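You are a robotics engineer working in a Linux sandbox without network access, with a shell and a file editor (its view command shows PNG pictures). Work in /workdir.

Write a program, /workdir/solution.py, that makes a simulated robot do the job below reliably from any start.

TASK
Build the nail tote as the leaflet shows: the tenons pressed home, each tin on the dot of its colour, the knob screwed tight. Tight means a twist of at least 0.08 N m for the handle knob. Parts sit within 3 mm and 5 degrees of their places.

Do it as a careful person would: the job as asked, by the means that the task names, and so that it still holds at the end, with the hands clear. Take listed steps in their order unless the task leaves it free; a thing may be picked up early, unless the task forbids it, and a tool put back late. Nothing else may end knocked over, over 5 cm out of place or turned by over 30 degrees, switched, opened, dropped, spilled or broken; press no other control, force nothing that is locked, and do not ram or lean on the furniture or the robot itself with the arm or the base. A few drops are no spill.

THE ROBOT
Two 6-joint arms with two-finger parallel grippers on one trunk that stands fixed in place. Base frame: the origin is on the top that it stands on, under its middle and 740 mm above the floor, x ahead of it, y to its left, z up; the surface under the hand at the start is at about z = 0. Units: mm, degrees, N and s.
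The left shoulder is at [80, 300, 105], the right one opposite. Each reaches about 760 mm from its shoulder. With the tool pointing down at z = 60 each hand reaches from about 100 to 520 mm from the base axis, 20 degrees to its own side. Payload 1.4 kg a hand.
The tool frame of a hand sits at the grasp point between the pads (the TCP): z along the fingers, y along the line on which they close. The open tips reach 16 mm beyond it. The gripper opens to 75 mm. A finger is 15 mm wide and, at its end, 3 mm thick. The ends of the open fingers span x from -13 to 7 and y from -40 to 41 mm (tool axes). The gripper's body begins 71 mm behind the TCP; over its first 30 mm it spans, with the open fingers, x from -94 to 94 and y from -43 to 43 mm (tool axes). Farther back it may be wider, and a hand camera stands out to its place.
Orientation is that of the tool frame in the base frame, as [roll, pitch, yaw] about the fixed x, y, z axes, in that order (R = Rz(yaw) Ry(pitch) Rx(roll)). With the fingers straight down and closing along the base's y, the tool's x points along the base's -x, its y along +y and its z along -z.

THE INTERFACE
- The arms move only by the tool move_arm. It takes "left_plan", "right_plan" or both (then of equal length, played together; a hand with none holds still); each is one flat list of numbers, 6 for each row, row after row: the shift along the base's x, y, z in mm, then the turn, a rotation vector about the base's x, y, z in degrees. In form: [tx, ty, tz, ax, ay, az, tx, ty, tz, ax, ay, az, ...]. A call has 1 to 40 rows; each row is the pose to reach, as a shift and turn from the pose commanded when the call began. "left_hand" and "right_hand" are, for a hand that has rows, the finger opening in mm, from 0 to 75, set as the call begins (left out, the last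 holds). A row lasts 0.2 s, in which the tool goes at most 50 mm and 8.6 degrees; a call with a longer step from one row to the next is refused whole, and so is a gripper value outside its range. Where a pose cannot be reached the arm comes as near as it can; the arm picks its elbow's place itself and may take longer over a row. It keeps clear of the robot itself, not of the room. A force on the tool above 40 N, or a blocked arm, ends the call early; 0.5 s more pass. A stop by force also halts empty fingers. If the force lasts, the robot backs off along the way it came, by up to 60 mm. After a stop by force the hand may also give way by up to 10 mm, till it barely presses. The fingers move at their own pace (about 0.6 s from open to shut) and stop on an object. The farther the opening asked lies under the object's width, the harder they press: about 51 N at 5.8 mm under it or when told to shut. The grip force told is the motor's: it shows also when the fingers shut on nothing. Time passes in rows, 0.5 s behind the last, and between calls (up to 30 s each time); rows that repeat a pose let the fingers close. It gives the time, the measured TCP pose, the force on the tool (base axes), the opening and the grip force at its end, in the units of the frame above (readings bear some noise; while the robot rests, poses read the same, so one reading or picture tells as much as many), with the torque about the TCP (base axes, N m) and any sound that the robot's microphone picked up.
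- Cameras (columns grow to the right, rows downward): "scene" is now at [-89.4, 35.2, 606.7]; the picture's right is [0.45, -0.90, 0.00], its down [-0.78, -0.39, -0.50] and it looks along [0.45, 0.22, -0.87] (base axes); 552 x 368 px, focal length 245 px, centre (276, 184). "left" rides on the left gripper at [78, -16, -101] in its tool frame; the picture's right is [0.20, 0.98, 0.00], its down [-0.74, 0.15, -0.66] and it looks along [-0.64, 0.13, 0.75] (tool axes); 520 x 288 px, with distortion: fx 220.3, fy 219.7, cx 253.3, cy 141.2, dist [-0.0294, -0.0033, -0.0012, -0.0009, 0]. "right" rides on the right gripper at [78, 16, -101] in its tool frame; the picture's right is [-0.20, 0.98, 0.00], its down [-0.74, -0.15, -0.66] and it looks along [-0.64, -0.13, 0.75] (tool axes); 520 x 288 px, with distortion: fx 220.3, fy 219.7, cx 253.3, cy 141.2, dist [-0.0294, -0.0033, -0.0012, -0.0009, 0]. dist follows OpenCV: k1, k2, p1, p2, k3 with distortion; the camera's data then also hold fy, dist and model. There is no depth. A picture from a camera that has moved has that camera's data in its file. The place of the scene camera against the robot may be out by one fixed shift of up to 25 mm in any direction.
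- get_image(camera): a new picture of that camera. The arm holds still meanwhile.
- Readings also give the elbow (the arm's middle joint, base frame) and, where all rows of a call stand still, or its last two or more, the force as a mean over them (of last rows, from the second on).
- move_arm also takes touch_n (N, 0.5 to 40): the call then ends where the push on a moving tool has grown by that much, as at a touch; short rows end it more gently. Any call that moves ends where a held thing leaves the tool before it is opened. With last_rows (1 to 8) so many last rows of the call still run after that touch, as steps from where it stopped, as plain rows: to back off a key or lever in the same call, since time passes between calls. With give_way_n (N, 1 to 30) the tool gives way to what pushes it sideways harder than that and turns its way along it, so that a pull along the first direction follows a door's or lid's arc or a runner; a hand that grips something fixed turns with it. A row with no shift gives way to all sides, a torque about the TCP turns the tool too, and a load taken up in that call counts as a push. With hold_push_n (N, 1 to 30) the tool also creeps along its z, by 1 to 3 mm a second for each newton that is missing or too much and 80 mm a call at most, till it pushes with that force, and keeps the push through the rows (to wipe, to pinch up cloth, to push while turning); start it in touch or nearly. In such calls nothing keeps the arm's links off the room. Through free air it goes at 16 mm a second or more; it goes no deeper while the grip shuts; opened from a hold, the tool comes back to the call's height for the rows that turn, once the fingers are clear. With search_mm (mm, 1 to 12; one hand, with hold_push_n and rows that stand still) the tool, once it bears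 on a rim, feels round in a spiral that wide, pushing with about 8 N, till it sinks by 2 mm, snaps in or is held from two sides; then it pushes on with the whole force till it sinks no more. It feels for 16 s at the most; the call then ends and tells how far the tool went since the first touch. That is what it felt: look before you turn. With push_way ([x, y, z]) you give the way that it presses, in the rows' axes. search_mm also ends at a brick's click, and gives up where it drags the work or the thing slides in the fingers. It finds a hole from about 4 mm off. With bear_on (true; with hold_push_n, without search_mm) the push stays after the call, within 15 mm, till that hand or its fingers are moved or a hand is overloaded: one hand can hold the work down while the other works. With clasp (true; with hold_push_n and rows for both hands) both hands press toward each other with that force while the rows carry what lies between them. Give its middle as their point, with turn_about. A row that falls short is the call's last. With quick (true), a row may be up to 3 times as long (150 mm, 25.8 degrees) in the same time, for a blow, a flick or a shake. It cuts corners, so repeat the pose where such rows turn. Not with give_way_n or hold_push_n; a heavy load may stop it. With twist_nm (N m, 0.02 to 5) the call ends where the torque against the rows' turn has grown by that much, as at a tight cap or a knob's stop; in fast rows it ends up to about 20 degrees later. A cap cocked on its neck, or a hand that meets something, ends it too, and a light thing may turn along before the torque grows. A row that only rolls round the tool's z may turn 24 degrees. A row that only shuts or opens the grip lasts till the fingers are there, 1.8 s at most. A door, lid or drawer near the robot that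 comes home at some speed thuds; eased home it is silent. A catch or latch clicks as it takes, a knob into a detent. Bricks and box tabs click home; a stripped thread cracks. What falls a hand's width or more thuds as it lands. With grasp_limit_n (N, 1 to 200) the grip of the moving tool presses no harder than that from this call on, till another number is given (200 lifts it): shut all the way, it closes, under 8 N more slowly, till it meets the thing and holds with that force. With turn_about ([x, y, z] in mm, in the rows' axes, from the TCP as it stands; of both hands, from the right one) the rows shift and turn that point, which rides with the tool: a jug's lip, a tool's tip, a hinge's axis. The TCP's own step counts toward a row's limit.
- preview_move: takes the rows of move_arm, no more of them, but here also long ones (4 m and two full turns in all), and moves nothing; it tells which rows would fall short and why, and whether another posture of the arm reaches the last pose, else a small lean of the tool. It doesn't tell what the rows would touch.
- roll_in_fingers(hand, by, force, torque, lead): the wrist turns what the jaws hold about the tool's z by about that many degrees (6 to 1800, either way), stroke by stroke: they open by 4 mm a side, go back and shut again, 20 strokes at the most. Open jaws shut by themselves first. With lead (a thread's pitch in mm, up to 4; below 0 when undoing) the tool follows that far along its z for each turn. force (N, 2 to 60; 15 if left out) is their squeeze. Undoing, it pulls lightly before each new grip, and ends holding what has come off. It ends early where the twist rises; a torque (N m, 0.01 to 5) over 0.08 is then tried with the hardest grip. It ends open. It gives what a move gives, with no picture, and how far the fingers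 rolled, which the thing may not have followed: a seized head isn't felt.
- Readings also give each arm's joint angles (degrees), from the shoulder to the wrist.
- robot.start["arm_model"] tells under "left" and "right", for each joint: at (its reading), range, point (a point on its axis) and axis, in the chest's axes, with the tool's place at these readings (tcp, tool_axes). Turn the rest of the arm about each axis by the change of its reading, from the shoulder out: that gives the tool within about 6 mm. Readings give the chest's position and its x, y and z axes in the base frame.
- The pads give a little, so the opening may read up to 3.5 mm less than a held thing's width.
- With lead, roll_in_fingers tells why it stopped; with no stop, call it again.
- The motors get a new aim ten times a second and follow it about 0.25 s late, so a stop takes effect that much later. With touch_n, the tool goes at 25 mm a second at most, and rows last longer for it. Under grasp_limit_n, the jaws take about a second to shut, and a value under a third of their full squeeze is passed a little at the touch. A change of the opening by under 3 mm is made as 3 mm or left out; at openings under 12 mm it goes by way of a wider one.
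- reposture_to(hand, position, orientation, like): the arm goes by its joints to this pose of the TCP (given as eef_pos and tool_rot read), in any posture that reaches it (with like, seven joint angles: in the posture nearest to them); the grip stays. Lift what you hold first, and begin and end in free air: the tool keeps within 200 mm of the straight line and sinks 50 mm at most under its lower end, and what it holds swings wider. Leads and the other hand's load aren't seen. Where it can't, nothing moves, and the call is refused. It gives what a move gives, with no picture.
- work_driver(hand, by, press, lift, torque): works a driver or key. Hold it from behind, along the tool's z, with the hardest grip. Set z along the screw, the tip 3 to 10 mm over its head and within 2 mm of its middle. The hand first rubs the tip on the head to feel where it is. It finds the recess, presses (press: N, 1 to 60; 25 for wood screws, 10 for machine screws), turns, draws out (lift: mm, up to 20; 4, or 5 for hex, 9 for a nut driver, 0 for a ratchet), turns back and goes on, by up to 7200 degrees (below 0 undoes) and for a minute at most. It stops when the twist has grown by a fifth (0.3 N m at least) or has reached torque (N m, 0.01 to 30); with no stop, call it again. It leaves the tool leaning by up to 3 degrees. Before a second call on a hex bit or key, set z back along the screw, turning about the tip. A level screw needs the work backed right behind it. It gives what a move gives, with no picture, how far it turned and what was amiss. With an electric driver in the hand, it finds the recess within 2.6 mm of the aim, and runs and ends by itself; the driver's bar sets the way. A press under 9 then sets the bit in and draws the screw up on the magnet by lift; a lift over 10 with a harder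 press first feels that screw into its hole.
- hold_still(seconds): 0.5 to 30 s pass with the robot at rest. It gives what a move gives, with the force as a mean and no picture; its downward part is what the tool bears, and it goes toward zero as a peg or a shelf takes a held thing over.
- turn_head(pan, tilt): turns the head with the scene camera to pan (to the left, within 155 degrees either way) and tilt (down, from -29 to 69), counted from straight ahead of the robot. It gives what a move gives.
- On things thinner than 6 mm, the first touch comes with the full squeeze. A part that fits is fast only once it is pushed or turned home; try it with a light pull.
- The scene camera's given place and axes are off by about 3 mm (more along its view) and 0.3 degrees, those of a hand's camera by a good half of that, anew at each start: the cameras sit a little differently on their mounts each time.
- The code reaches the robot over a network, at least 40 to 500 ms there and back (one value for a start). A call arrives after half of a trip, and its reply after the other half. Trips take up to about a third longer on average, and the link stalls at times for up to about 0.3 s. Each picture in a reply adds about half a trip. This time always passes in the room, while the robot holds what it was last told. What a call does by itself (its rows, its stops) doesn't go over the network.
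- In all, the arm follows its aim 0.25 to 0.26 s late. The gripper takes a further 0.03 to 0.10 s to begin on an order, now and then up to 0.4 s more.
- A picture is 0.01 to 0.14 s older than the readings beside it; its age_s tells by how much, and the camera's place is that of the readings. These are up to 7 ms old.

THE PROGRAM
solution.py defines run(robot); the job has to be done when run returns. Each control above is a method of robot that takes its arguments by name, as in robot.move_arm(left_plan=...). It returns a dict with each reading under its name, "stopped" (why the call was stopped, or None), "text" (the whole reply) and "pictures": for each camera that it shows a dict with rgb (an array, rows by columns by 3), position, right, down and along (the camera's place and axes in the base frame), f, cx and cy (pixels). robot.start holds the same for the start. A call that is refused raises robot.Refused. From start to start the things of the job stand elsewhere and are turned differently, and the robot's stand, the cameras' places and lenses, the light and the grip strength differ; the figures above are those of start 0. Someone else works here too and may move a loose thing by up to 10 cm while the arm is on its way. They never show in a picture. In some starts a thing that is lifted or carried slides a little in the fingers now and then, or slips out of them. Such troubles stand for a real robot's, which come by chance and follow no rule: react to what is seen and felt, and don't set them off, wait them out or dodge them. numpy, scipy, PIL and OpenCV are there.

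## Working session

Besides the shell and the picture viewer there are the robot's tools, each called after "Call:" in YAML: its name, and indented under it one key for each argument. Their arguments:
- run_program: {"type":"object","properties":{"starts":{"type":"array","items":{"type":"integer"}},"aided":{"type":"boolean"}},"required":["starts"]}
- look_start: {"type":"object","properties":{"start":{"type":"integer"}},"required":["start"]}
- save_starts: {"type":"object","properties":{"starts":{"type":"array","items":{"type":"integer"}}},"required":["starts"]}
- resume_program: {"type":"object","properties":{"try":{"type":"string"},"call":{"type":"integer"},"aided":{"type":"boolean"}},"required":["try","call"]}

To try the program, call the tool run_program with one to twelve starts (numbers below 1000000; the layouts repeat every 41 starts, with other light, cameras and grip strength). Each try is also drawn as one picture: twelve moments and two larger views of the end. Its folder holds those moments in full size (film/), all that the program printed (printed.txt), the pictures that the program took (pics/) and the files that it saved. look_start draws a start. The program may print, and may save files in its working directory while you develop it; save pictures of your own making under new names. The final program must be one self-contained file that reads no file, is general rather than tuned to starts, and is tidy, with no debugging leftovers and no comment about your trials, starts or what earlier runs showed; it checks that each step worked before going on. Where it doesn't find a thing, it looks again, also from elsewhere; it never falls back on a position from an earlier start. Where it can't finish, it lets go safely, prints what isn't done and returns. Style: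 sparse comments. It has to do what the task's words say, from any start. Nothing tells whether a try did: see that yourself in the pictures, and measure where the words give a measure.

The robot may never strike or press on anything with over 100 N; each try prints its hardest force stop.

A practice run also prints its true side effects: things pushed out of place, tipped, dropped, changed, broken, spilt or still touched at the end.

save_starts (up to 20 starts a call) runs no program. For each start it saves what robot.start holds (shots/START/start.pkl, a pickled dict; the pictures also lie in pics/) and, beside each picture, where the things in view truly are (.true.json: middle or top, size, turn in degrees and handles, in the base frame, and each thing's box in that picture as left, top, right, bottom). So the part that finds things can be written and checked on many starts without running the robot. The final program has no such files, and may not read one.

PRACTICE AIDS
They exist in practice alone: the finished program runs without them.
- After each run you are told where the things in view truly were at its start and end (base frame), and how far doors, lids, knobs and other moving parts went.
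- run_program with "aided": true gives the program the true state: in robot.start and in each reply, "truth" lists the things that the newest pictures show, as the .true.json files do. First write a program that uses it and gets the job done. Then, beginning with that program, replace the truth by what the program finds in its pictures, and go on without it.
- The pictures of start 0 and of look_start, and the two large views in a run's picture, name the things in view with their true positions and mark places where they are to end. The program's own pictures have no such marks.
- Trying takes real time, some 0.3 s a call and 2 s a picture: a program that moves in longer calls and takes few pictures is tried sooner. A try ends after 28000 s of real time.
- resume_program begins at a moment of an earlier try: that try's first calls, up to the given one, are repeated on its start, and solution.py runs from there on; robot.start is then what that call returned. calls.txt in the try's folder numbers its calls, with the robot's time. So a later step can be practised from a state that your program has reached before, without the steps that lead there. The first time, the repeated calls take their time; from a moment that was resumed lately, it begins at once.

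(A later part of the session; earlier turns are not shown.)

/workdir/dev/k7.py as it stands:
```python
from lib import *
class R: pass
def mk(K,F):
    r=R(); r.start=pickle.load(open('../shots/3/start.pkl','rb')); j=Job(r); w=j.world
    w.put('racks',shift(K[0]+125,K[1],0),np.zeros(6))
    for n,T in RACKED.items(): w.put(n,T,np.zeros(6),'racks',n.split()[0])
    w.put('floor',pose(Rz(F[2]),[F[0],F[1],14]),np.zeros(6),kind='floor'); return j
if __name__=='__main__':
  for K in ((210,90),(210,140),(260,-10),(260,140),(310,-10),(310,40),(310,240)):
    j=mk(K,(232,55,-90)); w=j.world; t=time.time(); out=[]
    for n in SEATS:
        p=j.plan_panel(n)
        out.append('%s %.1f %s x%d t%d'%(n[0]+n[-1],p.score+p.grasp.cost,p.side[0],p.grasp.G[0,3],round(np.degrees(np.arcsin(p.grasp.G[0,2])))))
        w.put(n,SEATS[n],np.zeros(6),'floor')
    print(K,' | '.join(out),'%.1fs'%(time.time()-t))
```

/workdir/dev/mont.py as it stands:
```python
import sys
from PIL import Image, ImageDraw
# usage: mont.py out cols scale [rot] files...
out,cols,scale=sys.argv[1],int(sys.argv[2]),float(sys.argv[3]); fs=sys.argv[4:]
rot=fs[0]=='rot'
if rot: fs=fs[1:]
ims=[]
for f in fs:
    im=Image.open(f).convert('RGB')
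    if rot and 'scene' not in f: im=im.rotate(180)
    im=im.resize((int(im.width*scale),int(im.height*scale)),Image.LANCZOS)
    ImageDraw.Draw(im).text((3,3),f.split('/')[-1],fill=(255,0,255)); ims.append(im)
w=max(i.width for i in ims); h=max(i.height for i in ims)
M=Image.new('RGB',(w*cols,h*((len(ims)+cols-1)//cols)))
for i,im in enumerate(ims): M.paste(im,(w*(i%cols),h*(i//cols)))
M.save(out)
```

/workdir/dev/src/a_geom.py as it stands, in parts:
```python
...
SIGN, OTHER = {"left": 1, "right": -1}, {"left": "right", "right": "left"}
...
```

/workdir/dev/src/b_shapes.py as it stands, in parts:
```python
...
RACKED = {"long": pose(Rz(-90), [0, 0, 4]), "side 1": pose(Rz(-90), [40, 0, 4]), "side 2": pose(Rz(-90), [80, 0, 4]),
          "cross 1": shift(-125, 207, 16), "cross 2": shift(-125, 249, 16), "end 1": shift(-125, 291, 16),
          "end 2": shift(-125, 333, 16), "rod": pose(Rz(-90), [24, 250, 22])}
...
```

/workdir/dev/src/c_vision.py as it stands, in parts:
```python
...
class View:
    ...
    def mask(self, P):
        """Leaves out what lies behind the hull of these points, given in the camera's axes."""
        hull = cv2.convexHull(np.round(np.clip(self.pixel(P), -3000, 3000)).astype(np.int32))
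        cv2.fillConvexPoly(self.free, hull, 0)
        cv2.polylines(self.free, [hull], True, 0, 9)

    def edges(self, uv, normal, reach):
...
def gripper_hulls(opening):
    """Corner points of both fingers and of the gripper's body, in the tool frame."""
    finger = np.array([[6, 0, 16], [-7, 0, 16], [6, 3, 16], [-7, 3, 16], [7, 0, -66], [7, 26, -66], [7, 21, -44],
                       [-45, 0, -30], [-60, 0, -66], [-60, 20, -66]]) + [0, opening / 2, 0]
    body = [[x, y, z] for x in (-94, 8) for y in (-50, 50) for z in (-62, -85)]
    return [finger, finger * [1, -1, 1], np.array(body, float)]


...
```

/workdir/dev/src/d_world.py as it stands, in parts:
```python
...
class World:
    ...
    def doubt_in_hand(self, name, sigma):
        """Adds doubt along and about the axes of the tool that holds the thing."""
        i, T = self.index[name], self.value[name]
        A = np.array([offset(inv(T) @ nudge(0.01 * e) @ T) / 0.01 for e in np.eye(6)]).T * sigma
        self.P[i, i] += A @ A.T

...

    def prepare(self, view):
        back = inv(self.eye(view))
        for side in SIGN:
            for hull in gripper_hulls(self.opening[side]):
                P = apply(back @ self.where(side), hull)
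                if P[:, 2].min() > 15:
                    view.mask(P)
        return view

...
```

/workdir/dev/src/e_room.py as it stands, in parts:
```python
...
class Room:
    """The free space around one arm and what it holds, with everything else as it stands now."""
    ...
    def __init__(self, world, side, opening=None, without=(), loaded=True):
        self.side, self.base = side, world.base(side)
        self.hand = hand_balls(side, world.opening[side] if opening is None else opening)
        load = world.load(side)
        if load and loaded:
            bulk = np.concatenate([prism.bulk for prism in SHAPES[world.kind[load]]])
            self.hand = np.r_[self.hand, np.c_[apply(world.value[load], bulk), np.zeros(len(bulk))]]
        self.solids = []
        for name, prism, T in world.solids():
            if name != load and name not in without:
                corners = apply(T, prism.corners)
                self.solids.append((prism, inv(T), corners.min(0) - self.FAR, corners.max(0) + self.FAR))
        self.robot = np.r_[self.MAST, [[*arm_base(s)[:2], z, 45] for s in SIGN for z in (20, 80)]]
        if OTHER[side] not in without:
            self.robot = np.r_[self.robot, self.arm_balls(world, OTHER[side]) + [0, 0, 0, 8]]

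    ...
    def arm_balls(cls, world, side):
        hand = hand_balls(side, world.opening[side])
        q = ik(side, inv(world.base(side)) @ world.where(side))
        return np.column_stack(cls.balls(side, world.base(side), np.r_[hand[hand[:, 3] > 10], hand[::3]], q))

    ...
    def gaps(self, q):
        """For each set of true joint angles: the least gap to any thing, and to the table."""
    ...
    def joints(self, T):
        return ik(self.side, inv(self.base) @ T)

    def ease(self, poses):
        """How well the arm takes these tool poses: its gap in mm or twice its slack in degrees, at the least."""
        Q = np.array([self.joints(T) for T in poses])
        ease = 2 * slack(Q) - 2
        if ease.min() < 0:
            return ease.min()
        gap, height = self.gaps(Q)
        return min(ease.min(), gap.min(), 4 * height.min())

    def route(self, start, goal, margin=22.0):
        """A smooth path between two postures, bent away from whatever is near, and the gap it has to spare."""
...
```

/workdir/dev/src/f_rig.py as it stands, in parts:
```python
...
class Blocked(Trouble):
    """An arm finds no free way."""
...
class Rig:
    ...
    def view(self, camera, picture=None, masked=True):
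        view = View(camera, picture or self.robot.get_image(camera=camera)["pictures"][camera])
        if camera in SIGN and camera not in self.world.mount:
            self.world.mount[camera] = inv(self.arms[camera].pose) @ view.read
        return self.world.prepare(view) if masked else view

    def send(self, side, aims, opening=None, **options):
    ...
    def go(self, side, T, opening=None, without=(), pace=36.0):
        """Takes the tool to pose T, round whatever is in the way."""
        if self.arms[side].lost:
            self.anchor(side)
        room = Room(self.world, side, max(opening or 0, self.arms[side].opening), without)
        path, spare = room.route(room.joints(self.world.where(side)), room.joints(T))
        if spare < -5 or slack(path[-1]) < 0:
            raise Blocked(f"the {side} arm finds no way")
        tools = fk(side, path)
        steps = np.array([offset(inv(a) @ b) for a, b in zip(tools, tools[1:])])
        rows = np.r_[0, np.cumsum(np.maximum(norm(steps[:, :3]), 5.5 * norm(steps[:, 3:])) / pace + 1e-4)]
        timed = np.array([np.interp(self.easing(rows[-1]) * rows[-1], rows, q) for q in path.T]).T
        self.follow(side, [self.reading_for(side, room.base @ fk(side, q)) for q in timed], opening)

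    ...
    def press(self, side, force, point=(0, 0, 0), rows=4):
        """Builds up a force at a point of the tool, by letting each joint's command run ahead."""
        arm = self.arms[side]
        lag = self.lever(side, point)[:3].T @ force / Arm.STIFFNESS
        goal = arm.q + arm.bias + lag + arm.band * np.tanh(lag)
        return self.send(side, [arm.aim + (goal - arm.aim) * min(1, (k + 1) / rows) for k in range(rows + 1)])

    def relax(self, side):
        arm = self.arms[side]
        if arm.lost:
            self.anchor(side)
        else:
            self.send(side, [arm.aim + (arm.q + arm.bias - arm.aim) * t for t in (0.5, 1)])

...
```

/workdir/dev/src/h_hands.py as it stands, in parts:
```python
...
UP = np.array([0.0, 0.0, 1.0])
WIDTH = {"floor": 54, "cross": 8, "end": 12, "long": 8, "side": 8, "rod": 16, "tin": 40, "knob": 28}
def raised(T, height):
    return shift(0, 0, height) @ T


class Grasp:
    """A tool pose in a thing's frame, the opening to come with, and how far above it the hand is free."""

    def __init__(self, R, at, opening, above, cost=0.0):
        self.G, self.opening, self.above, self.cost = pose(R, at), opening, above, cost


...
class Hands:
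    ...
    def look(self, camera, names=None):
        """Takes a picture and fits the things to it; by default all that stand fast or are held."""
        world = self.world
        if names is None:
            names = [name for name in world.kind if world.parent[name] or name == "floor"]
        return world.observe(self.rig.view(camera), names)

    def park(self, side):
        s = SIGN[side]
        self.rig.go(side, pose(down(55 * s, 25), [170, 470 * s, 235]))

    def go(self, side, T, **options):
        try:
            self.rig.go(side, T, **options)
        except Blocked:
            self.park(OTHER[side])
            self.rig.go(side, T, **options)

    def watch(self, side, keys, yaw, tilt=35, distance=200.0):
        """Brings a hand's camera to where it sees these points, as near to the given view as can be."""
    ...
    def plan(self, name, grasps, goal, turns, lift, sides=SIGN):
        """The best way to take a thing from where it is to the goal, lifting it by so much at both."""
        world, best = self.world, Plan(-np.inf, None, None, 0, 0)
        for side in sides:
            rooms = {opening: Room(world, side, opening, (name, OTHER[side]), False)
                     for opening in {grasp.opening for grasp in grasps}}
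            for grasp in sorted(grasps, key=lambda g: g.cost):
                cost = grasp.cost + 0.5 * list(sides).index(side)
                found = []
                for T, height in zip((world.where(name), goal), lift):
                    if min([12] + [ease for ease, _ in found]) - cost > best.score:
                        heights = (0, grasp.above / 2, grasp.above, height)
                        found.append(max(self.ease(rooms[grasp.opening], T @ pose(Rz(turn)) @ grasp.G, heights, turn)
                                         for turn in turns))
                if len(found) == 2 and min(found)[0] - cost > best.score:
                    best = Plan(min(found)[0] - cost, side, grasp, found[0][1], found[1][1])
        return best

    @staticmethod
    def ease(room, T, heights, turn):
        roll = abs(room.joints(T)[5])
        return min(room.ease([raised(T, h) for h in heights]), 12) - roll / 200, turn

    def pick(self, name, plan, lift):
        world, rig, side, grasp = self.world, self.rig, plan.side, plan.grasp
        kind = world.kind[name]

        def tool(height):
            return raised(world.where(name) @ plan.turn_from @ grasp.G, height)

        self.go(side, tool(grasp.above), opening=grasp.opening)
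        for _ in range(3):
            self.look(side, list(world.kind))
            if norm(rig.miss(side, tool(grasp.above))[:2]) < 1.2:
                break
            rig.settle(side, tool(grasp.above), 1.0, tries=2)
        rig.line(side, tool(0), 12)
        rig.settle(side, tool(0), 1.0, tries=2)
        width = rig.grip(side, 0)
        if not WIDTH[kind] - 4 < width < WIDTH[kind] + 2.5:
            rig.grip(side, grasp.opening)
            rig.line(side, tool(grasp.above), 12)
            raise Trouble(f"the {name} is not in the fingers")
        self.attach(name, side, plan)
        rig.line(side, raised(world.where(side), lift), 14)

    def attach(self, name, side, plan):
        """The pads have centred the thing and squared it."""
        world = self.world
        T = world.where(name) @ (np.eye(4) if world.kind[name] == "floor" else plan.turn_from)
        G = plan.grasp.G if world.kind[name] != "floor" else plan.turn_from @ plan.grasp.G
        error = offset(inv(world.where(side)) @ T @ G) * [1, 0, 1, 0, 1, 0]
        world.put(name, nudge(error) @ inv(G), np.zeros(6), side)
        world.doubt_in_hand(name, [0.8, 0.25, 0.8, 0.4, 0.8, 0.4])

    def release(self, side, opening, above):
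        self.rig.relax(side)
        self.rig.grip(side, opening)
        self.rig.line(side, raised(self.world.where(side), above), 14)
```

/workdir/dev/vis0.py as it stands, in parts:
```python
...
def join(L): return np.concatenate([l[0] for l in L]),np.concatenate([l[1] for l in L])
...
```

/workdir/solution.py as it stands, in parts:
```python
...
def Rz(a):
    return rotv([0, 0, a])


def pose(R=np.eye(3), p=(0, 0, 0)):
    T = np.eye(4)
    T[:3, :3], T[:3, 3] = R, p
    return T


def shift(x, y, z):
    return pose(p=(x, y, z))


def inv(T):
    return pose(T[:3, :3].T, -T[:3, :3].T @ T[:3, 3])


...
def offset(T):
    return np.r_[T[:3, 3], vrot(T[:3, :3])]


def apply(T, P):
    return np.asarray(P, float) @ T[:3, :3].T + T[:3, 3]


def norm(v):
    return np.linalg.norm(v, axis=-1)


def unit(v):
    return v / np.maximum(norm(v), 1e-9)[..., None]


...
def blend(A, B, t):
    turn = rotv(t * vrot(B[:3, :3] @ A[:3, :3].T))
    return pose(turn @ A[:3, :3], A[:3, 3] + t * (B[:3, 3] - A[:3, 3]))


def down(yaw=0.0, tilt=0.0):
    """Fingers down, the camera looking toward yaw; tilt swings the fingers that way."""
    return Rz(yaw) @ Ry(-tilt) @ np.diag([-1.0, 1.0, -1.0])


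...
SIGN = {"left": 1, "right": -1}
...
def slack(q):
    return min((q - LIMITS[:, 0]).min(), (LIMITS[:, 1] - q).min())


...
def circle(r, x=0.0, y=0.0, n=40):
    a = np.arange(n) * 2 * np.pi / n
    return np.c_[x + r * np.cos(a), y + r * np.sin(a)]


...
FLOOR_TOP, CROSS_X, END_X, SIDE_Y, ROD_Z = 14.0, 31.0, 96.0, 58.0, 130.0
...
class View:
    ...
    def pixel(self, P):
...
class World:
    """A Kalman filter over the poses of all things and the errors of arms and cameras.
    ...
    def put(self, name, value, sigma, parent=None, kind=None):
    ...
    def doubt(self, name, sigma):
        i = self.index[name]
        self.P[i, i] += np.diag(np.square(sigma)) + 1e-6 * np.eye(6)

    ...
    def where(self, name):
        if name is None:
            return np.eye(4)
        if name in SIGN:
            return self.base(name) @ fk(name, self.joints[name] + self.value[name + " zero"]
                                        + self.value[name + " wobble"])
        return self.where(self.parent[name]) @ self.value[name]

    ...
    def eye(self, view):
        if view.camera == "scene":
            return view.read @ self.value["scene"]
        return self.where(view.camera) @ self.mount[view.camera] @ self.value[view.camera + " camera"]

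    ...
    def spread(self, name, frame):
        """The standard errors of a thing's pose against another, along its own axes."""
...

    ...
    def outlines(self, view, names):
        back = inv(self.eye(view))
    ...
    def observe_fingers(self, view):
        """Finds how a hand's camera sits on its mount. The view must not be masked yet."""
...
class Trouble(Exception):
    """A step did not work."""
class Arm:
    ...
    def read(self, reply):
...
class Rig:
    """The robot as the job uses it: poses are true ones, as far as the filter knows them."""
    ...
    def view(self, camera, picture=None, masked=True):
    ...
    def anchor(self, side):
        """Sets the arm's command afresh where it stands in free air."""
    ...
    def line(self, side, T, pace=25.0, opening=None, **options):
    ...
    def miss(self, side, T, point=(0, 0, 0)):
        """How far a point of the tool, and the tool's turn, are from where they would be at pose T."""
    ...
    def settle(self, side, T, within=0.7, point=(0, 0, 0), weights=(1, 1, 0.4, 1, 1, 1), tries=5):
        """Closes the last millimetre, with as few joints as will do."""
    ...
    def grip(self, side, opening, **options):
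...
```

```bash
cd /workdir/dev; python3 - <<'E'
p='src/h_hands.py'; s=open(p).read()
s=s.replace('''    """A tool pose in a thing's frame, the opening to come with, and how far above it the hand is free."""

    def __init__(self, R, at, opening, above, cost=0.0):
        self.G, self.opening, self.above, self.cost = pose(R, at), opening, above, cost
''','''    """A tool pose in a thing's frame, the opening to come with, and the rise that frees the fingers."""

    def __init__(self, R, at, opening, rise, cost=0.0):
        self.G, self.opening, self.cost = pose(R, at), opening, cost
        way = unit(UP - R[:, 2])
        self.out = pose(p=way * rise / way[2] @ R)
''')
a=s.index('                        heights = (0, grasp'); b=s.index('                if len(found) == 2')
s=s[:a]+'''                        found.append(max((self.ease(rooms[grasp.opening], T @ pose(Rz(turn)), grasp, height), turn)
                                         for turn in turns))
'''+s[b:]
a=s.index('    def ease(room'); b=s.index('    def pick(')
s=s[:a]+'''    def ease(room, T, grasp, lift):
        T = T @ grasp.G
        poses = [T, blend(T, T @ grasp.out, 0.5), T @ grasp.out, raised(T, lift)]
        return min(room.ease(poses), 12) - abs(room.joints(T)[5]) / 200

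'''+s[b:]
a=s.index('    def pick('); b=s.index('    def attach(')
s=s[:a]+'''    def pick(self, name, plan, lift):
        world, rig, side, grasp = self.world, self.rig, plan.side, plan.grasp
        kind = world.kind[name]

        def tool():
            return world.where(name) @ plan.turn_from @ grasp.G

        self.go(side, tool() @ grasp.out, opening=grasp.opening)
        for _ in range(3):
            self.look(side, list(world.kind))
            if norm(rig.miss(side, tool() @ grasp.out)[:2]) < 1.2:
                break
            rig.settle(side, tool() @ grasp.out, 1.0, tries=2)
        rig.line(side, tool(), 12)
        rig.settle(side, tool(), 1.0, tries=2)
        width = rig.grip(side, 0)
        if not WIDTH[kind] - 4 < width < WIDTH[kind] + 2.5:
            self.release(plan)
            raise Trouble(f"the {name} is not in the fingers")
        self.attach(name, side, plan)
        rig.line(side, raised(world.where(side), lift), 14)

'''+s[b:]
a=s.index('    def release(')
s=s[:a]+'''    def release(self, plan):
        rig, side = self.rig, plan.side
        rig.relax(side)
        rig.grip(side, plan.grasp.opening)
        rig.line(side, self.world.where(side) @ plan.grasp.out, 14)


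'''
open(p,'w').write(s)
p='src/e_room.py'; s=open(p).read()
s=s.replace('''its gap in mm or twice its slack in degrees, at the least''','''the least of its gaps in mm and its slack in like measure''').replace('ease = 2 * slack(Q) - 2','ease = 3 * slack(Q) - 3')
open(p,'w').write(s)
E
cat > src/i_job.py <<'E'
# ---------------------------------------------------------------- the job

SEATS = {"cross 1": pose(Rz(90), [-CROSS_X, 0, 0]), "cross 2": pose(Rz(90), [CROSS_X, 0, 0]),
         "end 1": pose(Rz(90), [END_X, 0, 0]), "end 2": pose(Rz(90), [-END_X, 0, 0]),
         "long": np.eye(4), "side 1": shift(0, SIDE_Y, 0), "side 2": shift(0, -SIDE_Y, 0)}
MOUTH = {"cross": 12, "end": 12, "long": 40, "side": 40}
LOWEST = {"cross": 0, "end": 0, "long": 13, "side": 0}


def panel_grasps(kind):
    height, rise = {"cross": (35, 31), "end": (130, 48)}.get(kind, (39, 27))
    places = {"cross": (-20, 20, -40, 40, 46), "end": (0,), "long": (-50, -55, -60), "side": (-12, -6, 0, 8, -55, -70)}
    return [Grasp(down(0, tilt), [x, 0, height], WIDTH[kind] + 13, rise, abs(tilt) / 12 + abs(x) / 20)
            for x in places[kind] for tilt in (0, 8, 15, 22, 30, 40, -8, -15)]


class Job(Hands):
    def plan_panel(self, name):
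        kind = self.world.kind[name]
        goal = raised(self.world.where("floor") @ SEATS[name], LOWEST[kind])
        return self.plan(name, panel_grasps(kind), goal, (0, 180), (30, MOUTH[kind] + 12 - LOWEST[kind]))

    def fit_panel(self, name):
        world, rig = self.world, self.rig
        kind, plan = world.kind[name], self.plan_panel(name)
        side, other, seat = plan.side, OTHER[plan.side], SEATS[name] @ plan.turn_to
        mouth, lowest = MOUTH[kind], LOWEST[kind]
        self.pick(name, plan, 30)

        def tool(height, turn=0):
            return world.where("floor") @ raised(seat, height) @ pose(Rz(turn)) @ inv(world.value[name])

        def error():
            return offset(inv(world.where("floor") @ seat) @ world.where(name))

        self.go(side, tool(mouth + 22, 35 * (kind == "long")))
        world.doubt_in_hand(name, [1, 0, 1, 0, 1.5, 0])
        world.doubt("floor", [0.5, 0.5, 0, 0, 0, 0.3])
        keys = apply(world.where("floor") @ seat, [[x, 0, mouth - 8] for x in (-60, -30, 0, 30, 60)])
        self.watch(other, keys, (75 if mouth < 20 else 45) * SIGN[side])
        self.look(side)
        self.look(other)
        hover = mouth + 4
        for attempt in range(8):
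            rig.line(side, tool(hover), 10)
            for k in range(3):
                self.look(side)
                self.look(other)
                tip = apply(world.value[name], [0, 0, -12 * (mouth < 20)])
                ok = rig.settle(side, tool(hover), 0.6, tip, tries=3)
                print("hover", name, attempt, ok, error(), world.spread(name, "floor"))
                if ok:
                    break
            rig.line(side, tool(lowest - 2), 6)
            height = error()[2]
            print("sunk", error(), rig.arms[side].force)
            if height < max(lowest + 3, 6):
                break
            hover = height + 3
        else:
            raise Trouble(f"the {name} does not go in")
        if not lowest:
            for force in (12, 20, 27):
                reply = rig.press(side, -force * UP)
                print("press", force, error(), rig.arms[side].force, notes(reply))
                if "snap" in reply["text"]:
                    break
        rig.relax(side)
        self.look(other)
        print("in grip", error())
        world.put(name, seat, [0.2, 0.2, 0.5 + lowest / 4, 0.3, 0.4, 0.3], "floor")
        self.release(plan)
        self.look(other)
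        self.look(side)
        print("released", error())

    def press_home(self, name):
        world, rig = self.world, self.rig
        grasps = [Grasp(down(yaw, tilt), [0, 0, 40 + 16], 24, 14, abs(tilt) / 10) for yaw in (90, 270) for tilt in (0, 10)]
        plan = self.plan(name, grasps, world.where(name), (0,), (14, 14))
        side, T = plan.side, world.where(name) @ plan.grasp.G
        self.go(side, raised(T, 25), opening=24)
        self.look(side)
        T = world.where(name) @ plan.grasp.G
        rig.settle(side, raised(T, 25), 1.0)
        rig.line(side, raised(T, -3), 8)
        for force in (12, 20, 27):
            reply = rig.press(side, -force * UP, (0, 0, 16))
            print("press", force, rig.miss(side, T), rig.arms[side].force, notes(reply))
            if "snap" in reply["text"]:
                break
        rig.relax(side)
        rig.line(side, raised(T, 25), 12)


E
cat > dbg.py <<'E'

# ---- development helpers
import pickle, time
np.set_printoptions(precision=1,suppress=True,linewidth=200)
NPIC=[0]; SNAP=[True]; VERB=[False]
def notes(r): return [l for l in r['text'].split('\n') if l and not l.startswith(('left_','right_','chest','head','clock','left joints','right joints'))]
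def snap(w,v,names,tag=''):
    k=2; im=cv2.resize(v.rgb,None,fx=k,fy=k,interpolation=cv2.INTER_CUBIC)
    for o in w.outlines(v,names).values():
        for u in v.pixel(o.points): cv2.circle(im,(int((u[0]+.5)*k),int((u[1]+.5)*k)),0,(0,255,255),-1)
    cv2.imwrite('o%03d_%s.jpg'%(NPIC[0],v.camera[0]),(im if v.camera=='scene' else im[::-1,::-1])[...,::-1],[1,90])
_observe=World.observe
def observe(self,view,names,*a,**k):
    r=_observe(self,view,names,*a,**k); NPIC[0]+=1
    if SNAP[0]: snap(self,view,names)
    if VERB[0] or not r: print('  see',NPIC[0],view.camera[0],' '.join('%s %.2f'%(n.replace(' ',''),v) for n,v in r.items()))
    return r
World.observe=observe
_take=Rig.take
def take(self,reply):
    if reply.get('stopped') or 'heard' in reply['text'] or 'reach' in reply['text'] or 'short' in reply['text']: print('  !! t=%.0f'%reply['clock'],reply.get('stopped'),[n[:200] for n in notes(reply)])
    return _take(self,reply)
Rig.take=take
def from_truth(w,truth,sig=1.5):
    for t in truth:
        n=t['name']; c=np.array(t['centre']); s=[sig,sig,.1,.1,.1,sig]
        if n=='tote floor': w.put('floor',pose(Rz(t['yaw']),c+[0,0,7]),s,kind='floor')
        elif n=='long divider':
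            w.put('racks',shift(c[0],c[1],0),[sig,sig,.1,.05,.05,.3])
            for m,T in RACKED.items(): w.put(m,T,[1,.7,.3,1.5,.1,.4],'racks',m.split()[0])
        elif n.endswith('tin'): w.put(n.split()[0],pose(p=c-[0,0,29]),s,kind='tin')
        elif n=='handle knob': w.put('knob',pose(p=c-[0,0,11]),s,kind='knob')
def begin(robot):
    job=Job(robot); rig,w=job.rig,job.world; from_truth(w,robot.start['truth'])
    for s in SIGN:
        w.observe_fingers(rig.view(s,robot.start['pictures'][s],False)); rig.anchor(s)
    return job,rig,w
E
cat > build.sh <<'E'
#!/bin/bash
cd /workdir/dev; if [ -n "$1" ]; then cat src/*.py dbg.py $1 > ../solution.py; else cat src/*.py > ../solution.py; fi; python3 -m py_compile ../solution.py && rm -rf ../__pycache__
E
chmod +x build.sh
cat > ex7.py <<'E'
def run(robot):
    job,rig,w=begin(robot)
    c=w.where('floor')[:3,3]
    for s,views in (('left',((-40,10,230),(0,30,200))),('right',((75,35,260),(45,20,220)))):
        for yaw,tilt,d in views:
            job.watch(s,[c],yaw,tilt,d); job.look(s,list(w.kind))
        if s=='left': job.park(s)
    for n in SEATS:
        print('==',n,'pic',NPIC[0],'t',rig.reply['clock'])
        job.fit_panel(n)
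        if n=='long': job.press_home(n)
    job.park('left'); job.park('right')
E
./build.sh ex7.py; python3 k7.py
```

```text
(210, 90) c1 11.8 l x20 t0 | c2 11.8 l x46 t-8 | e1 10.3 l x0 t30 | e2 11.8 l x0 t22 | lg 5.7 l x-60 t-8 | s1 5.8 l x-12 t22 | s2 6.6 l x-12 t0 0.5s
(210, 140) c1 11.8 l x20 t0 | c2 11.8 l x46 t-8 | e1 10.2 l x0 t30 | e2 11.7 l x0 t22 | lg 5.7 l x-60 t-8 | s1 5.8 l x-12 t22 | s2 6.6 l x-12 t0 0.5s
(260, -10) c1 11.8 l x20 t0 | c2 11.8 l x46 t-8 | e1 10.4 l x0 t30 | e2 11.8 l x0 t15 | lg 5.3 r x-60 t-8 | s1 5.9 l x-12 t22 | s2 5.9 l x0 t22 0.5s
(260, 140) c1 11.8 l x20 t0 | c2 11.8 l x46 t-8 | e1 10.3 l x0 t30 | e2 11.8 l x0 t15 | lg 5.7 l x-60 t-8 | s1 5.8 l x-12 t22 | s2 6.6 l x-12 t0 0.5s
(310, -10) c1 11.8 l x20 t0 | c2 11.8 l x46 t-8 | e1 10.4 l x0 t30 | e2 11.8 l x0 t15 | lg 2.9 r x-55 t0 | s1 5.8 l x-12 t22 | s2 6.9 l x0 t40 0.4s
(310, 40) c1 11.8 l x20 t0 | c2 11.8 l x46 t-8 | e1 10.4 l x0 t30 | e2 11.8 l x0 t15 | lg 3.3 l x-55 t0 | s1 5.8 l x-12 t22 | s2 6.1 l x0 t30 0.5s
(310, 240) c1 11.8 l x20 t0 | c2 11.8 l x46 t-8 | e1 10.2 l x0 t30 | e2 11.8 l x0 t22 | lg 5.6 l x-60 t-8 | s1 5.7 l x-12 t22 | s2 6.5 l x-12 t0 0.5s
```

Call:
run_program:
  starts: [3]
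  aided: true

```text
start 3: the program crashed; ended at 147 s after 160 calls; force stops 0; side effects: nt cross1 is still touched; picture: runs/010_start3/film.png
truly, at the start (base frame, mm): tote floor middle [260.0, 70.0, 7.0], turned -90.0 degrees; long divider middle [385.0, 40.0, 24.0], turned -90.0 degrees; tote side middle [425.0, 40.0, 24.0], turned -90.0 degrees; tote side middle [465.0, 40.0, 24.0], turned -90.0 degrees; red nail tin middle [400.0, -234.0, 29.0], turned 117.0 degrees; yellow nail tin middle [264.0, -120.0, 29.0], turned 79.0 degrees; blue nail tin middle [329.0, -109.0, 29.0], turned -79.0 degrees; white nail tin middle [126.0, -45.0, 29.0], turned -54.0 degrees; black nail tin middle [329.0, -195.0, 29.0], turned 174.0 degrees; orange nail tin middle [171.0, -226.0, 29.0], turned -164.0 degrees; handle rod middle [409.0, 290.0, 22.0], turned 0.0 degrees; cross divider middle [260.0, 247.0, 30.0], turned -90.0 degrees; cross divider middle [260.0, 289.0, 30.0], turned -90.0 degrees; tote end middle [260.0, 331.0, 87.0], turned -90.0 degrees; tote end middle [260.0, 373.0, 87.0], turned -90.0 degrees; handle knob middle [134.0, 156.0, 11.0], turned -103.0 degrees
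truly, at the end (base frame, mm): tote floor middle [260.0, 70.0, 7.0], turned -90.0 degrees; long divider middle [385.0, 40.0, 24.0], turned -90.0 degrees; tote side middle [425.0, 40.0, 24.0], turned -90.0 degrees; tote side middle [465.0, 40.0, 24.0], turned -90.0 degrees; red nail tin middle [400.0, -234.0, 29.0], turned 117.0 degrees; yellow nail tin middle [264.0, -120.0, 29.0], turned 79.0 degrees; blue nail tin middle [329.0, -109.0, 29.0], turned -79.0 degrees; white nail tin middle [126.0, -45.0, 29.0], turned -54.0 degrees; black nail tin middle [329.0, -195.0, 29.0], turned 174.0 degrees; orange nail tin middle [171.0, -226.0, 29.0], turned -164.0 degrees; handle rod middle [409.0, 290.0, 22.0], turned 0.0 degrees; cross divider middle [260.0, 100.0, 63.0], turned -90.0 degrees; cross divider middle [260.0, 289.0, 30.0], turned -90.0 degrees; tote end middle [260.0, 331.0, 87.0], turned -90.0 degrees; tote end middle [260.0, 373.0, 87.0], turned -90.0 degrees; handle knob middle [134.0, 156.0, 11.0], turned -103.0 degrees
 the arm can: row 1 (row 1: the arm would meet the other arm; short by 9.0 mm and 2.0 degrees)']
  see 51 l 
  !! t=137 None ['left hand out of reach, approached as far as the arm can: row 1 (row 1: the arm would meet the other arm; short by 10.0 mm and 2.0 degrees)']
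  !! t=138 None ['left hand out of reach, approached as far as the arm can: row 1 (row 1: the arm would meet the other arm; short by 10.0 mm and 2.0 degrees)']
  !! t=139 None ['left hand out of reach, approached as far as the arm can: row 1 (row 1: the arm would meet the other arm; short by 10.0 mm and 2.0 degrees)']
hover cross 1 7 False [ 0.5  0.7 34.   0.3  0.3 -0.6] [0.1 0.2 0.2 0.1 0.1 0.1]
  see 53 l 
  !! t=140 None ['left hand out of reach, approached as far as the arm can: row 1 (row 1: the arm would meet the other arm; short by 10.0 mm and 2.0 degrees)']
  !! t=141 None ['left hand out of reach, approached as far as the arm can: row 1 (row 1: the arm would meet the other arm; short by 10.0 mm and 2.0 degrees)']
  !! t=142 None ['left hand out of reach, approached as far as the arm can: row 1 (row 1: the arm would meet the other arm; short by 10.0 mm and 2.0 degrees)']
hover cross 1 7 False [ 0.3  0.6 34.   0.3  0.3 -0.7] [0.2 0.3 0.2 0.1 0.1 0.1]
  see 55 l 
  !! t=144 None ['left hand out of reach, approached as far as the arm can: row 1 (row 1: the arm would meet the other arm; short by 10.0 mm and 2.0 degrees)']
  !! t=145 None ['left hand out of reach, approached as far as the arm can: row 1 (row 1: the arm would meet the other arm; short by 9.0 mm and 2.0 degrees)']
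  !! t=146 None ['left hand out of reach, approached as far as the arm can: row 1 (row 1: the arm would meet the other arm; short by 10.0 mm and 2.0 degrees)']
hover cross 1 7 False [ 0.3  0.7 34.   0.3  0.3 -0.6] [0.2 0.2 0.2 0.1 0.1 0.1]
  !! t=147 None ['left hand out of reach, approached as far as the arm can: row 1 (row 1: the arm would meet the other arm; short by 7.0 mm and 0.0 degrees)']
sunk [ 0.3  0.7 34.   0.3  0.3 -0.6] [-0.3  0.2 -0.7]
Traceback (most recent call last):
  File "solution.py", line 1254, in run
    job.fit_panel(n)
    ~~~~~~~~~~~~~^^^
  File "solution.py", line 1173, in fit_panel
    raise Trouble(f"the {name} does not go in")
<run_path>.Trouble: the cross 1 does not go in
```

```bash
cd /workdir; head -c 2500 runs/010_start3/printed.txt; ls runs/010_start3 | head -20 | tr '\n' ' '; python3 dev/mont.py /tmp/a.png 2 0.75 runs/010_start3/film/11* runs/010_start3/o00[6-9]*.jpg
```

```text
== cross 1 pic 4 t 20.1
  !! t=37 None ['left hand out of reach, approached as far as the arm can: row 8 (row 8: the arm would meet the other arm; short by 8.0 mm and 1.0 degrees)']
  !! t=38 None ['right hand out of reach, approached as far as the arm can: row 2 (row 2: the arm would meet the other arm; short by 24.0 mm and 7.0 degrees)']
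  !! t=40 None ['left hand out of reach, approached as far as the arm can: row 1 (row 1: the arm would meet the other arm; short by 7.0 mm and 1.0 degrees)']
  !! t=42 None ['left hand out of reach, approached as far as the arm can: row 1 (row 1: the arm would meet the other arm; short by 29.0 mm and 1.0 degrees)']
  !! t=43 None ['left hand out of reach, approached as far as the arm can: row 1 (row 1: the arm would meet the other arm; short by 25.0 mm and 2.0 degrees)']
  !! t=44 None ['left hand out of reach, approached as far as the arm can: row 1 (row 1: the arm would meet the other arm; short by 26.0 mm and 2.0 degrees)']
hover cross 1 0 False [-2.1  3.3 32.1  0.4  0.8  0.6] [0.5 0.5 0.3 0.2 0.2 0.1]
  !! t=46 None ['left hand out of reach, approached as far as the arm can: row 1 (row 1: the arm would meet the other arm; short by 27.0 mm and 2.0 degrees)']
  !! t=47 None ['left hand out of reach, approached as far as the arm can: row 1 (row 1: the arm would meet the other arm; short by 27.0 mm and 2.0 degrees)']
  !! t=48 None ['left hand out of reach, approached as far as the arm can: row 1 (row 1: the arm would meet the other arm; short by 26.0 mm and 2.0 degrees)']
hover cross 1 0 False [-1.4  3.1 32.4  0.4  0.7  0.7] [0.4 0.4 0.3 0.2 0.1 0.1]
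  see 13 l 
  !! t=50 None ['left hand out of reach, approached as far as the arm can: row 1 (row 1: the arm would meet the other arm; short by 27.0 mm and 2.0 degrees)']
  !! t=51 None ['left hand out of reach, approached as far as the arm can: row 1 (row 1: the arm would meet the other arm; short by 27.0 mm and 2.0 degrees)']
  !! t=52 None ['left hand out of reach, approached as far as the arm can: row 1 (row 1: the arm would meet the other arm; short by 26.0 mm and 2.0 degrees)']
hover cross 1 0 False [-1.1  2.3 32.   0.5  0.6  0.8] [0.4 0.4 0.3 0.2 0.1 0.1]
  !! t=52 None ['left hand out of reach, approached as far as the arm can: row 1 (row 1: the arm would meet the other arm; short by 7.0 mm and 0.0 degrees)']
sunk [-0.8  2.2 31.9  0.4  0.5  0.8] [-1.8  2.6  0. ]
  !! t=54 None ['left hand out of reach, approached as far as the arm can: row 1 (row 1: the arm would mecalls.txt film film.png o001_l.jpg o002_l.jpg o003_r.jpg o004_r.jpg o005_l.jpg o006_l.jpg o007_l.jpg o008_r.jpg o009_l.jpg o010_r.jpg o011_l.jpg o012_r.jpg o013_l.jpg o014_r.jpg o015_l.jpg o016_r.jpg o017_l.jpg 
```

View /tmp/a.png

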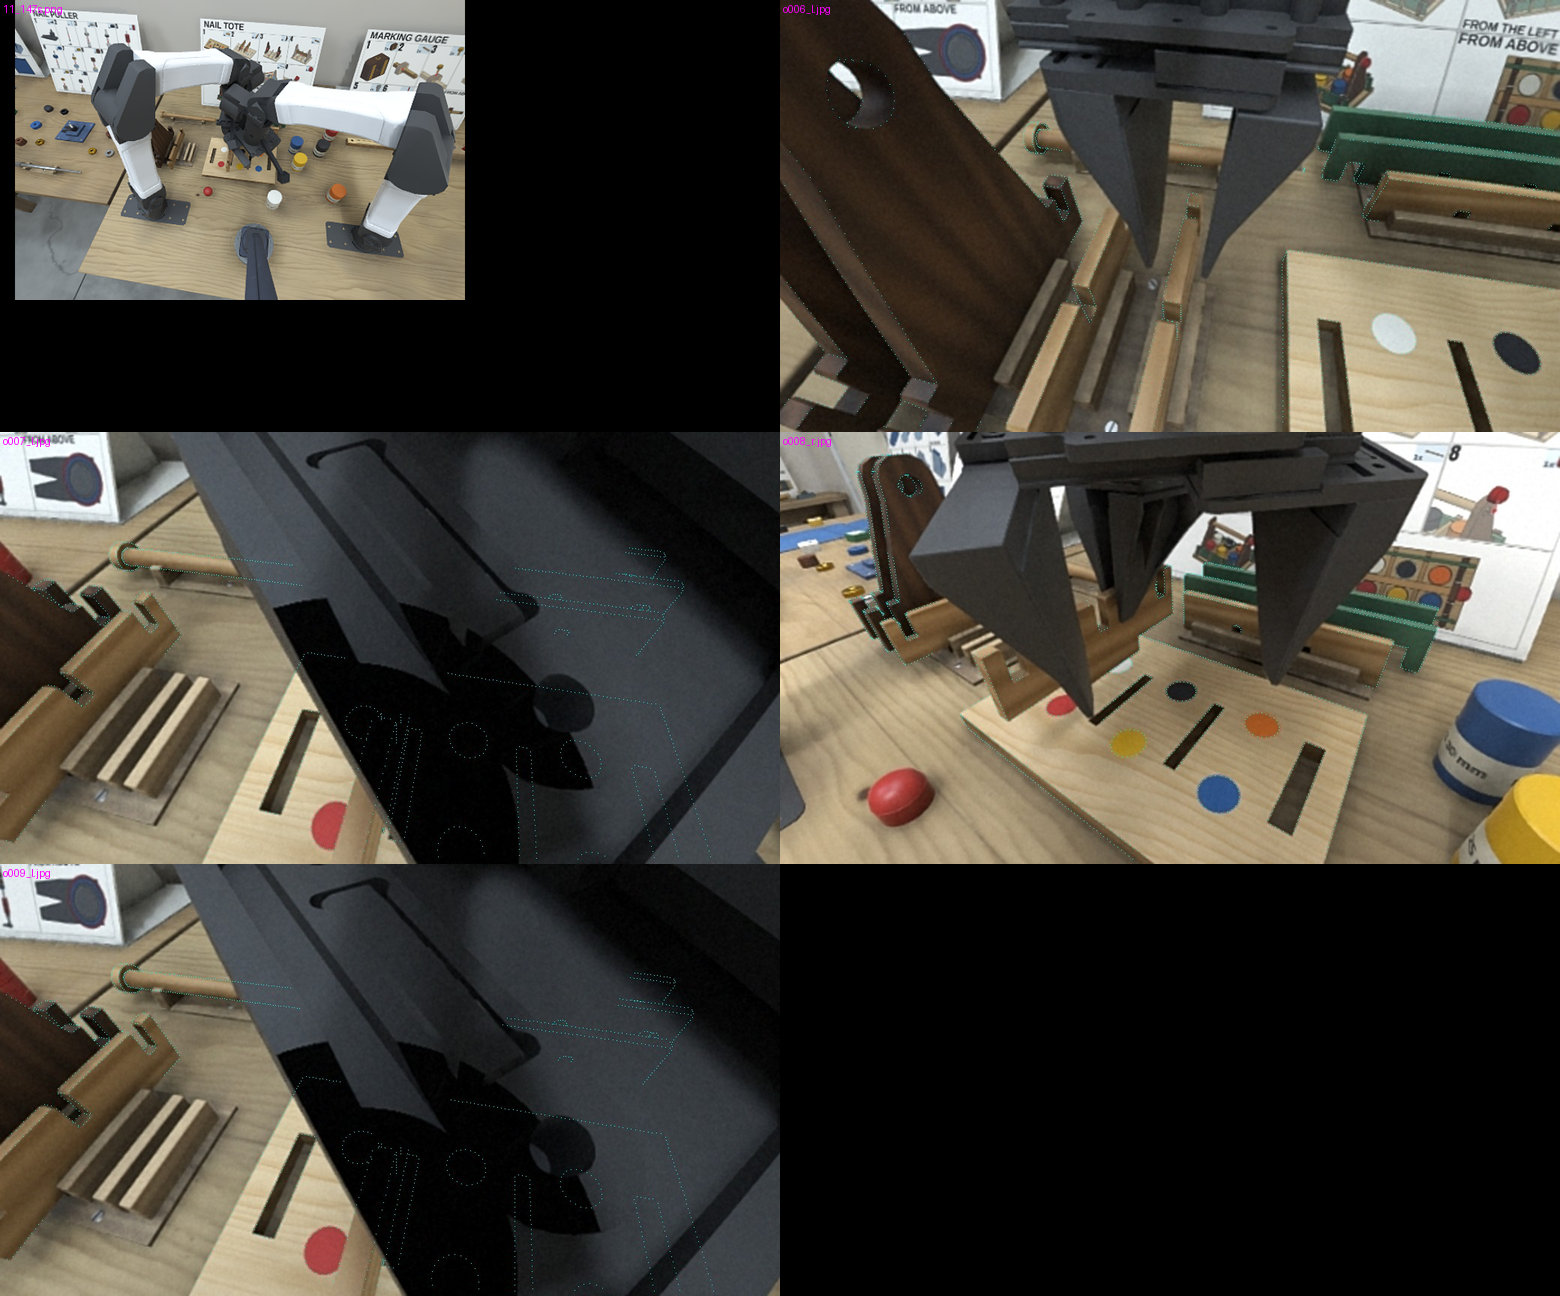

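```bash
cd /workdir/dev; python3 - <<'E'
p='src/e_room.py'; s=open(p).read()
s=s.replace('self.arm_balls(world, OTHER[side]) + [0, 0, 0, 8]','self.arm_balls(world, OTHER[side]) + [0, 0, 0, 18]')
open(p,'w').write(s)
p='src/f_rig.py'; s=open(p).read()
s=s.replace('''        room = Room(self.world, side, max(opening or 0, self.arms[side].opening), without)
        path, spare = room.route(room.joints(self.world.where(side)), room.joints(T))
        if spare < -5 or slack(path[-1]) < 0:
            raise Blocked(f"the {side} arm finds no way")
''','''        width = max(opening or 0, self.arms[side].opening)
        room, alone = Room(self.world, side, width, without), Room(self.world, side, width, (OTHER[side], *without))
        start, goal = room.joints(self.world.where(side)), room.joints(T)
        if slack(goal) < 0 or room.gaps(goal[None])[0] < min(alone.gaps(goal[None])[0], 12):
            raise Blocked(f"the {side} arm cannot stand there")
        path, spare = room.route(start, goal)
        if spare < -5:
            raise Blocked(f"the {side} arm finds no way")
''')
s=s.replace('''        return self.world.prepare(view) if masked else view
''','''        if masked:
            back = inv(self.world.eye(view))
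            for side in SIGN:
                for hull in gripper_hulls(self.arms[side].opening):
                    view.mask(apply(back @ self.world.where(side), hull))
                if side != camera:
                    for ball in Room.arm_balls(self.world, side):
                        if ball[3] > 10:
                            view.mask(apply(back, ball[:3]) + np.c_[circle(ball[3], n=10), np.zeros(10)])
        return view
''')
open(p,'w').write(s)
p='src/c_vision.py'; s=open(p).read()
s=s.replace('''        hull = cv2.convexHull(np.round(np.clip(self.pixel(P), -3000, 3000)).astype(np.int32))
        cv2.fillConvexPoly(self.free, hull, 0)
        cv2.polylines(self.free, [hull], True, 0, 9)
''','''        if P[:, 2].max() > 15:
            uv = self.pixel(np.maximum(P, [-np.inf, -np.inf, 15]))
            hull = cv2.convexHull(np.round(np.clip(uv, -3000, 3000)).astype(np.int32))
            cv2.fillConvexPoly(self.free, hull, 0)
            cv2.polylines(self.free, [hull], True, 0, 7)
''')
open(p,'w').write(s)
p='src/d_world.py'; s=open(p).read()
a=s.index('    def prepare('); b=s.index('    def observe(')
s=s[:a]+s[b:]
open(p,'w').write(s)
p='dbg.py'; s=open(p).read()
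s=s.replace("print('  !! t=%.0f'%reply['clock'],reply.get('stopped'),[n[:200] for n in notes(reply)])","""
        NERR[0]+=1; print('  !! t=%.0f'%reply['clock'],reply.get('stopped') or '',[n.replace('out of reach, approached as far as the arm can','')[:160] for n in notes(reply)])
        if NERR[0]>25: raise SystemError""").replace("NPIC=[0];","NPIC=[0]; NERR=[0];")
open(p,'w').write(s)
E
./build.sh ex7.py
```

```text
(no output)
```

Call:
run_program:
  starts: [3]
  aided: true

```text
start 3: the program ran to its end; ended at 576 s after 474 calls; force stops 0; side effects: none; picture: runs/011_start3/film.png
truly, at the start (base frame, mm): tote floor middle [260.0, 70.0, 7.0], turned -90.0 degrees; long divider middle [385.0, 40.0, 24.0], turned -90.0 degrees; tote side middle [425.0, 40.0, 24.0], turned -90.0 degrees; tote side middle [465.0, 40.0, 24.0], turned -90.0 degrees; red nail tin middle [400.0, -234.0, 29.0], turned 117.0 degrees; yellow nail tin middle [264.0, -120.0, 29.0], turned 79.0 degrees; blue nail tin middle [329.0, -109.0, 29.0], turned -79.0 degrees; white nail tin middle [126.0, -45.0, 29.0], turned -54.0 degrees; black nail tin middle [329.0, -195.0, 29.0], turned 174.0 degrees; orange nail tin middle [171.0, -226.0, 29.0], turned -164.0 degrees; handle rod middle [409.0, 290.0, 22.0], turned 0.0 degrees; cross divider middle [260.0, 247.0, 30.0], turned -90.0 degrees; cross divider middle [260.0, 289.0, 30.0], turned -90.0 degrees; tote end middle [260.0, 331.0, 87.0], turned -90.0 degrees; tote end middle [260.0, 373.0, 87.0], turned -90.0 degrees; handle knob middle [134.0, 156.0, 11.0], turned -103.0 degrees
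truly, at the end (base frame, mm): tote floor middle [260.0, 70.0, 7.0], turned -90.0 degrees; long divider middle [260.0, 70.0, 34.0], turned -90.0 degrees; tote side middle [318.0, 70.0, 34.0], turned -90.0 degrees; tote side middle [202.0, 70.0, 34.0], turned -90.0 degrees; red nail tin middle [400.0, -234.0, 29.0], turned 117.0 degrees; yellow nail tin middle [264.0, -120.0, 29.0], turned 79.0 degrees; blue nail tin middle [329.0, -109.0, 29.0], turned -79.0 degrees; white nail tin middle [126.0, -45.0, 29.0], turned -54.0 degrees; black nail tin middle [329.0, -195.0, 29.0], turned 174.0 degrees; orange nail tin middle [171.0, -226.0, 29.0], turned -164.0 degrees; handle rod middle [409.0, 290.0, 22.0], turned 0.0 degrees; cross divider middle [260.0, 101.0, 28.0], turned -90.0 degrees; cross divider middle [260.0, 39.0, 28.0], turned -90.0 degrees; tote end middle [260.0, -26.0, 85.0], turned -90.0 degrees; tote end middle [260.0, 166.0, 85.0], turned -90.0 degrees; handle knob middle [134.0, 156.0, 11.0], turned -103.0 degrees
 0.2 0.2 0.2]
sunk [ 0.7 -0.1  1.8 -0.5 -0.5 -0.3] [ 1.  -2.8  7.3]
press 12 [-0.4  1.4  0.5 -0.5 -0.4 -0.2] [ 1.3 -2.  18.3] []
  !! t=329  ['heard: snap']
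press 20 [-2.3  4.9 -3.4  0.2 -0.2 -0.5] [-0.2 -2.6 25.1] ['heard: snap']
in grip [-0.3 -0.7  0.6 -1.  -0.5 -0.5]
released [-0.3 -0.   0.4 -0.1 -0.3 -0.4]
== end 2 pic 102 t 336.2
hover end 2 0 False [-1.8  0.3 14.3 -0.3 -0.4  0.2] [1.  0.9 0.7 0.2 0.2 0.2]
hover end 2 0 False [ 0.8  0.9 15.6 -0.2 -0.3  0.3] [0.8 0.8 0.6 0.2 0.2 0.2]
hover end 2 0 False [ 0.6  0.9 15.   0.3  0.4  0. ] [0.8 0.8 0.6 0.1 0.2 0.2]
sunk [-0.3  0.9  0.6 -0.1 -0.   0.1] [ 2.2 -1.1  4.4]
press 12 [ 0.2  1.3  0.2  0.1 -0.2 -0.1] [ 0.6 -0.5 15.9] []
  !! t=382  ['heard: snap']
press 20 [-2.3  2.8 -4.3  0.6  0.5 -0.2] [ 0.7 -1.2 22.9] ['heard: snap']
in grip [ 0.7  1.1 -0.6 -0.2 -0.2  0.1]
released [-0.   0.1  0.2 -0.1 -0.   0.2]
== long pic 116 t 387.9
hover long 0 False [ 0.2  0.3 43.4  0.1 -0.4 -0.2] [0.6 0.6 0.5 0.3 0.2 0.3]
hover long 0 True [-0.   0.3 43.3  0.2 -0.3 -0.2] [0.2 0.3 0.2 0.2 0.1 0.2]
sunk [ 0.1 -0.2  9.9  0.2 -0.1 -0.2] [0.6 0.9 0.7]
in grip [ 0.1 -0.5 10.   0.2 -0.  -0.2]
released [ 0.   0.   0.5 -0.  -0.2  0. ]
press 12 [ 1.2 -0.9  0.5 -0.1 -0.4 -0.2] [ 0.7 -1.6 18.3] []
  !! t=446  ['heard: snap']
press 20 [ 1.3 -2.   2.6 -0.2 -0.5 -0.3] [ 0.  -1.1 25. ] ['heard: snap']
== side 1 pic 128 t 448.9
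hover side 1 0 False [-0.9  0.3 43.7  0.9  0.  -0.3] [0.8 0.8 0.8 0.2 0.2 0.2]
hover side 1 0 False [-0.1 -0.8 43.7  0.6 -0.1  0.1] [0.6 0.7 0.5 0.2 0.2 0.2]
hover side 1 0 False [-1.9 -0.2 43.2  0.9  0.3 -0.2] [0.7 0.8 0.5 0.2 0.2 0.2]
sunk [ 0.7  1.4 -0.2  1.  -0.1 -0.2] [ 0.6 -0.2  5.2]
press 12 [-0.4  1.4 -1.   0.9  0.2  0. ] [ 0.6 -1.9 18.1] []
press 20 [-3.1 -0.8 -5.1  0.4  0.9 -0. ] [-1.  -0.4 23.4] []
press 27 [-4.2 -2.2 -7.5  0.1  1.2  0. ] [-0.5  0.  30.4] []
in grip [ 0.1  0.6 -0.2  0.9 -0.3  0. ]
released [ 0.1  0.3 -0.  -0.1 -0.3  0. ]
== side 2 pic 141 t 498.3
hover side 2 0 False [ 0.9 -0.3 44.6  0.5 -0.4 -0.1] [0.7 0.6 0.5 0.2 0.2 0.2]
hover side 2 0 False [ 0.   1.1 39.9  0.3  0.4  0.2] [0.7 0.8 0.6 0.2 0.2 0.2]
hover side 2 0 False [ 1.1  0.5 47.1  0.3 -0.6  0.1] [0.8 0.8 0.7 0.2 0.2 0.2]
sunk [ 0.3  0.3  0.9 -0.3  0.  -0.1] [0.2 0.9 6.1]
press 12 [ 0.4 -0.3 -0.5 -0.1  0.3 -0.4] [ 0.   1.  17.1] []
press 20 [-1.9 -1.1 -3.7 -0.5  1.  -0.4] [-1.   0.6 24.1] []
press 27 [-3.1 -1.4 -5.  -0.6  1.3 -0.4] [-1.   1.3 31.7] []
in grip [-0.3  0.1  0.3 -0.3  0.2 -0. ]
released [-0.  -0.2  0.3  0.3 -0.1  0. ]
```

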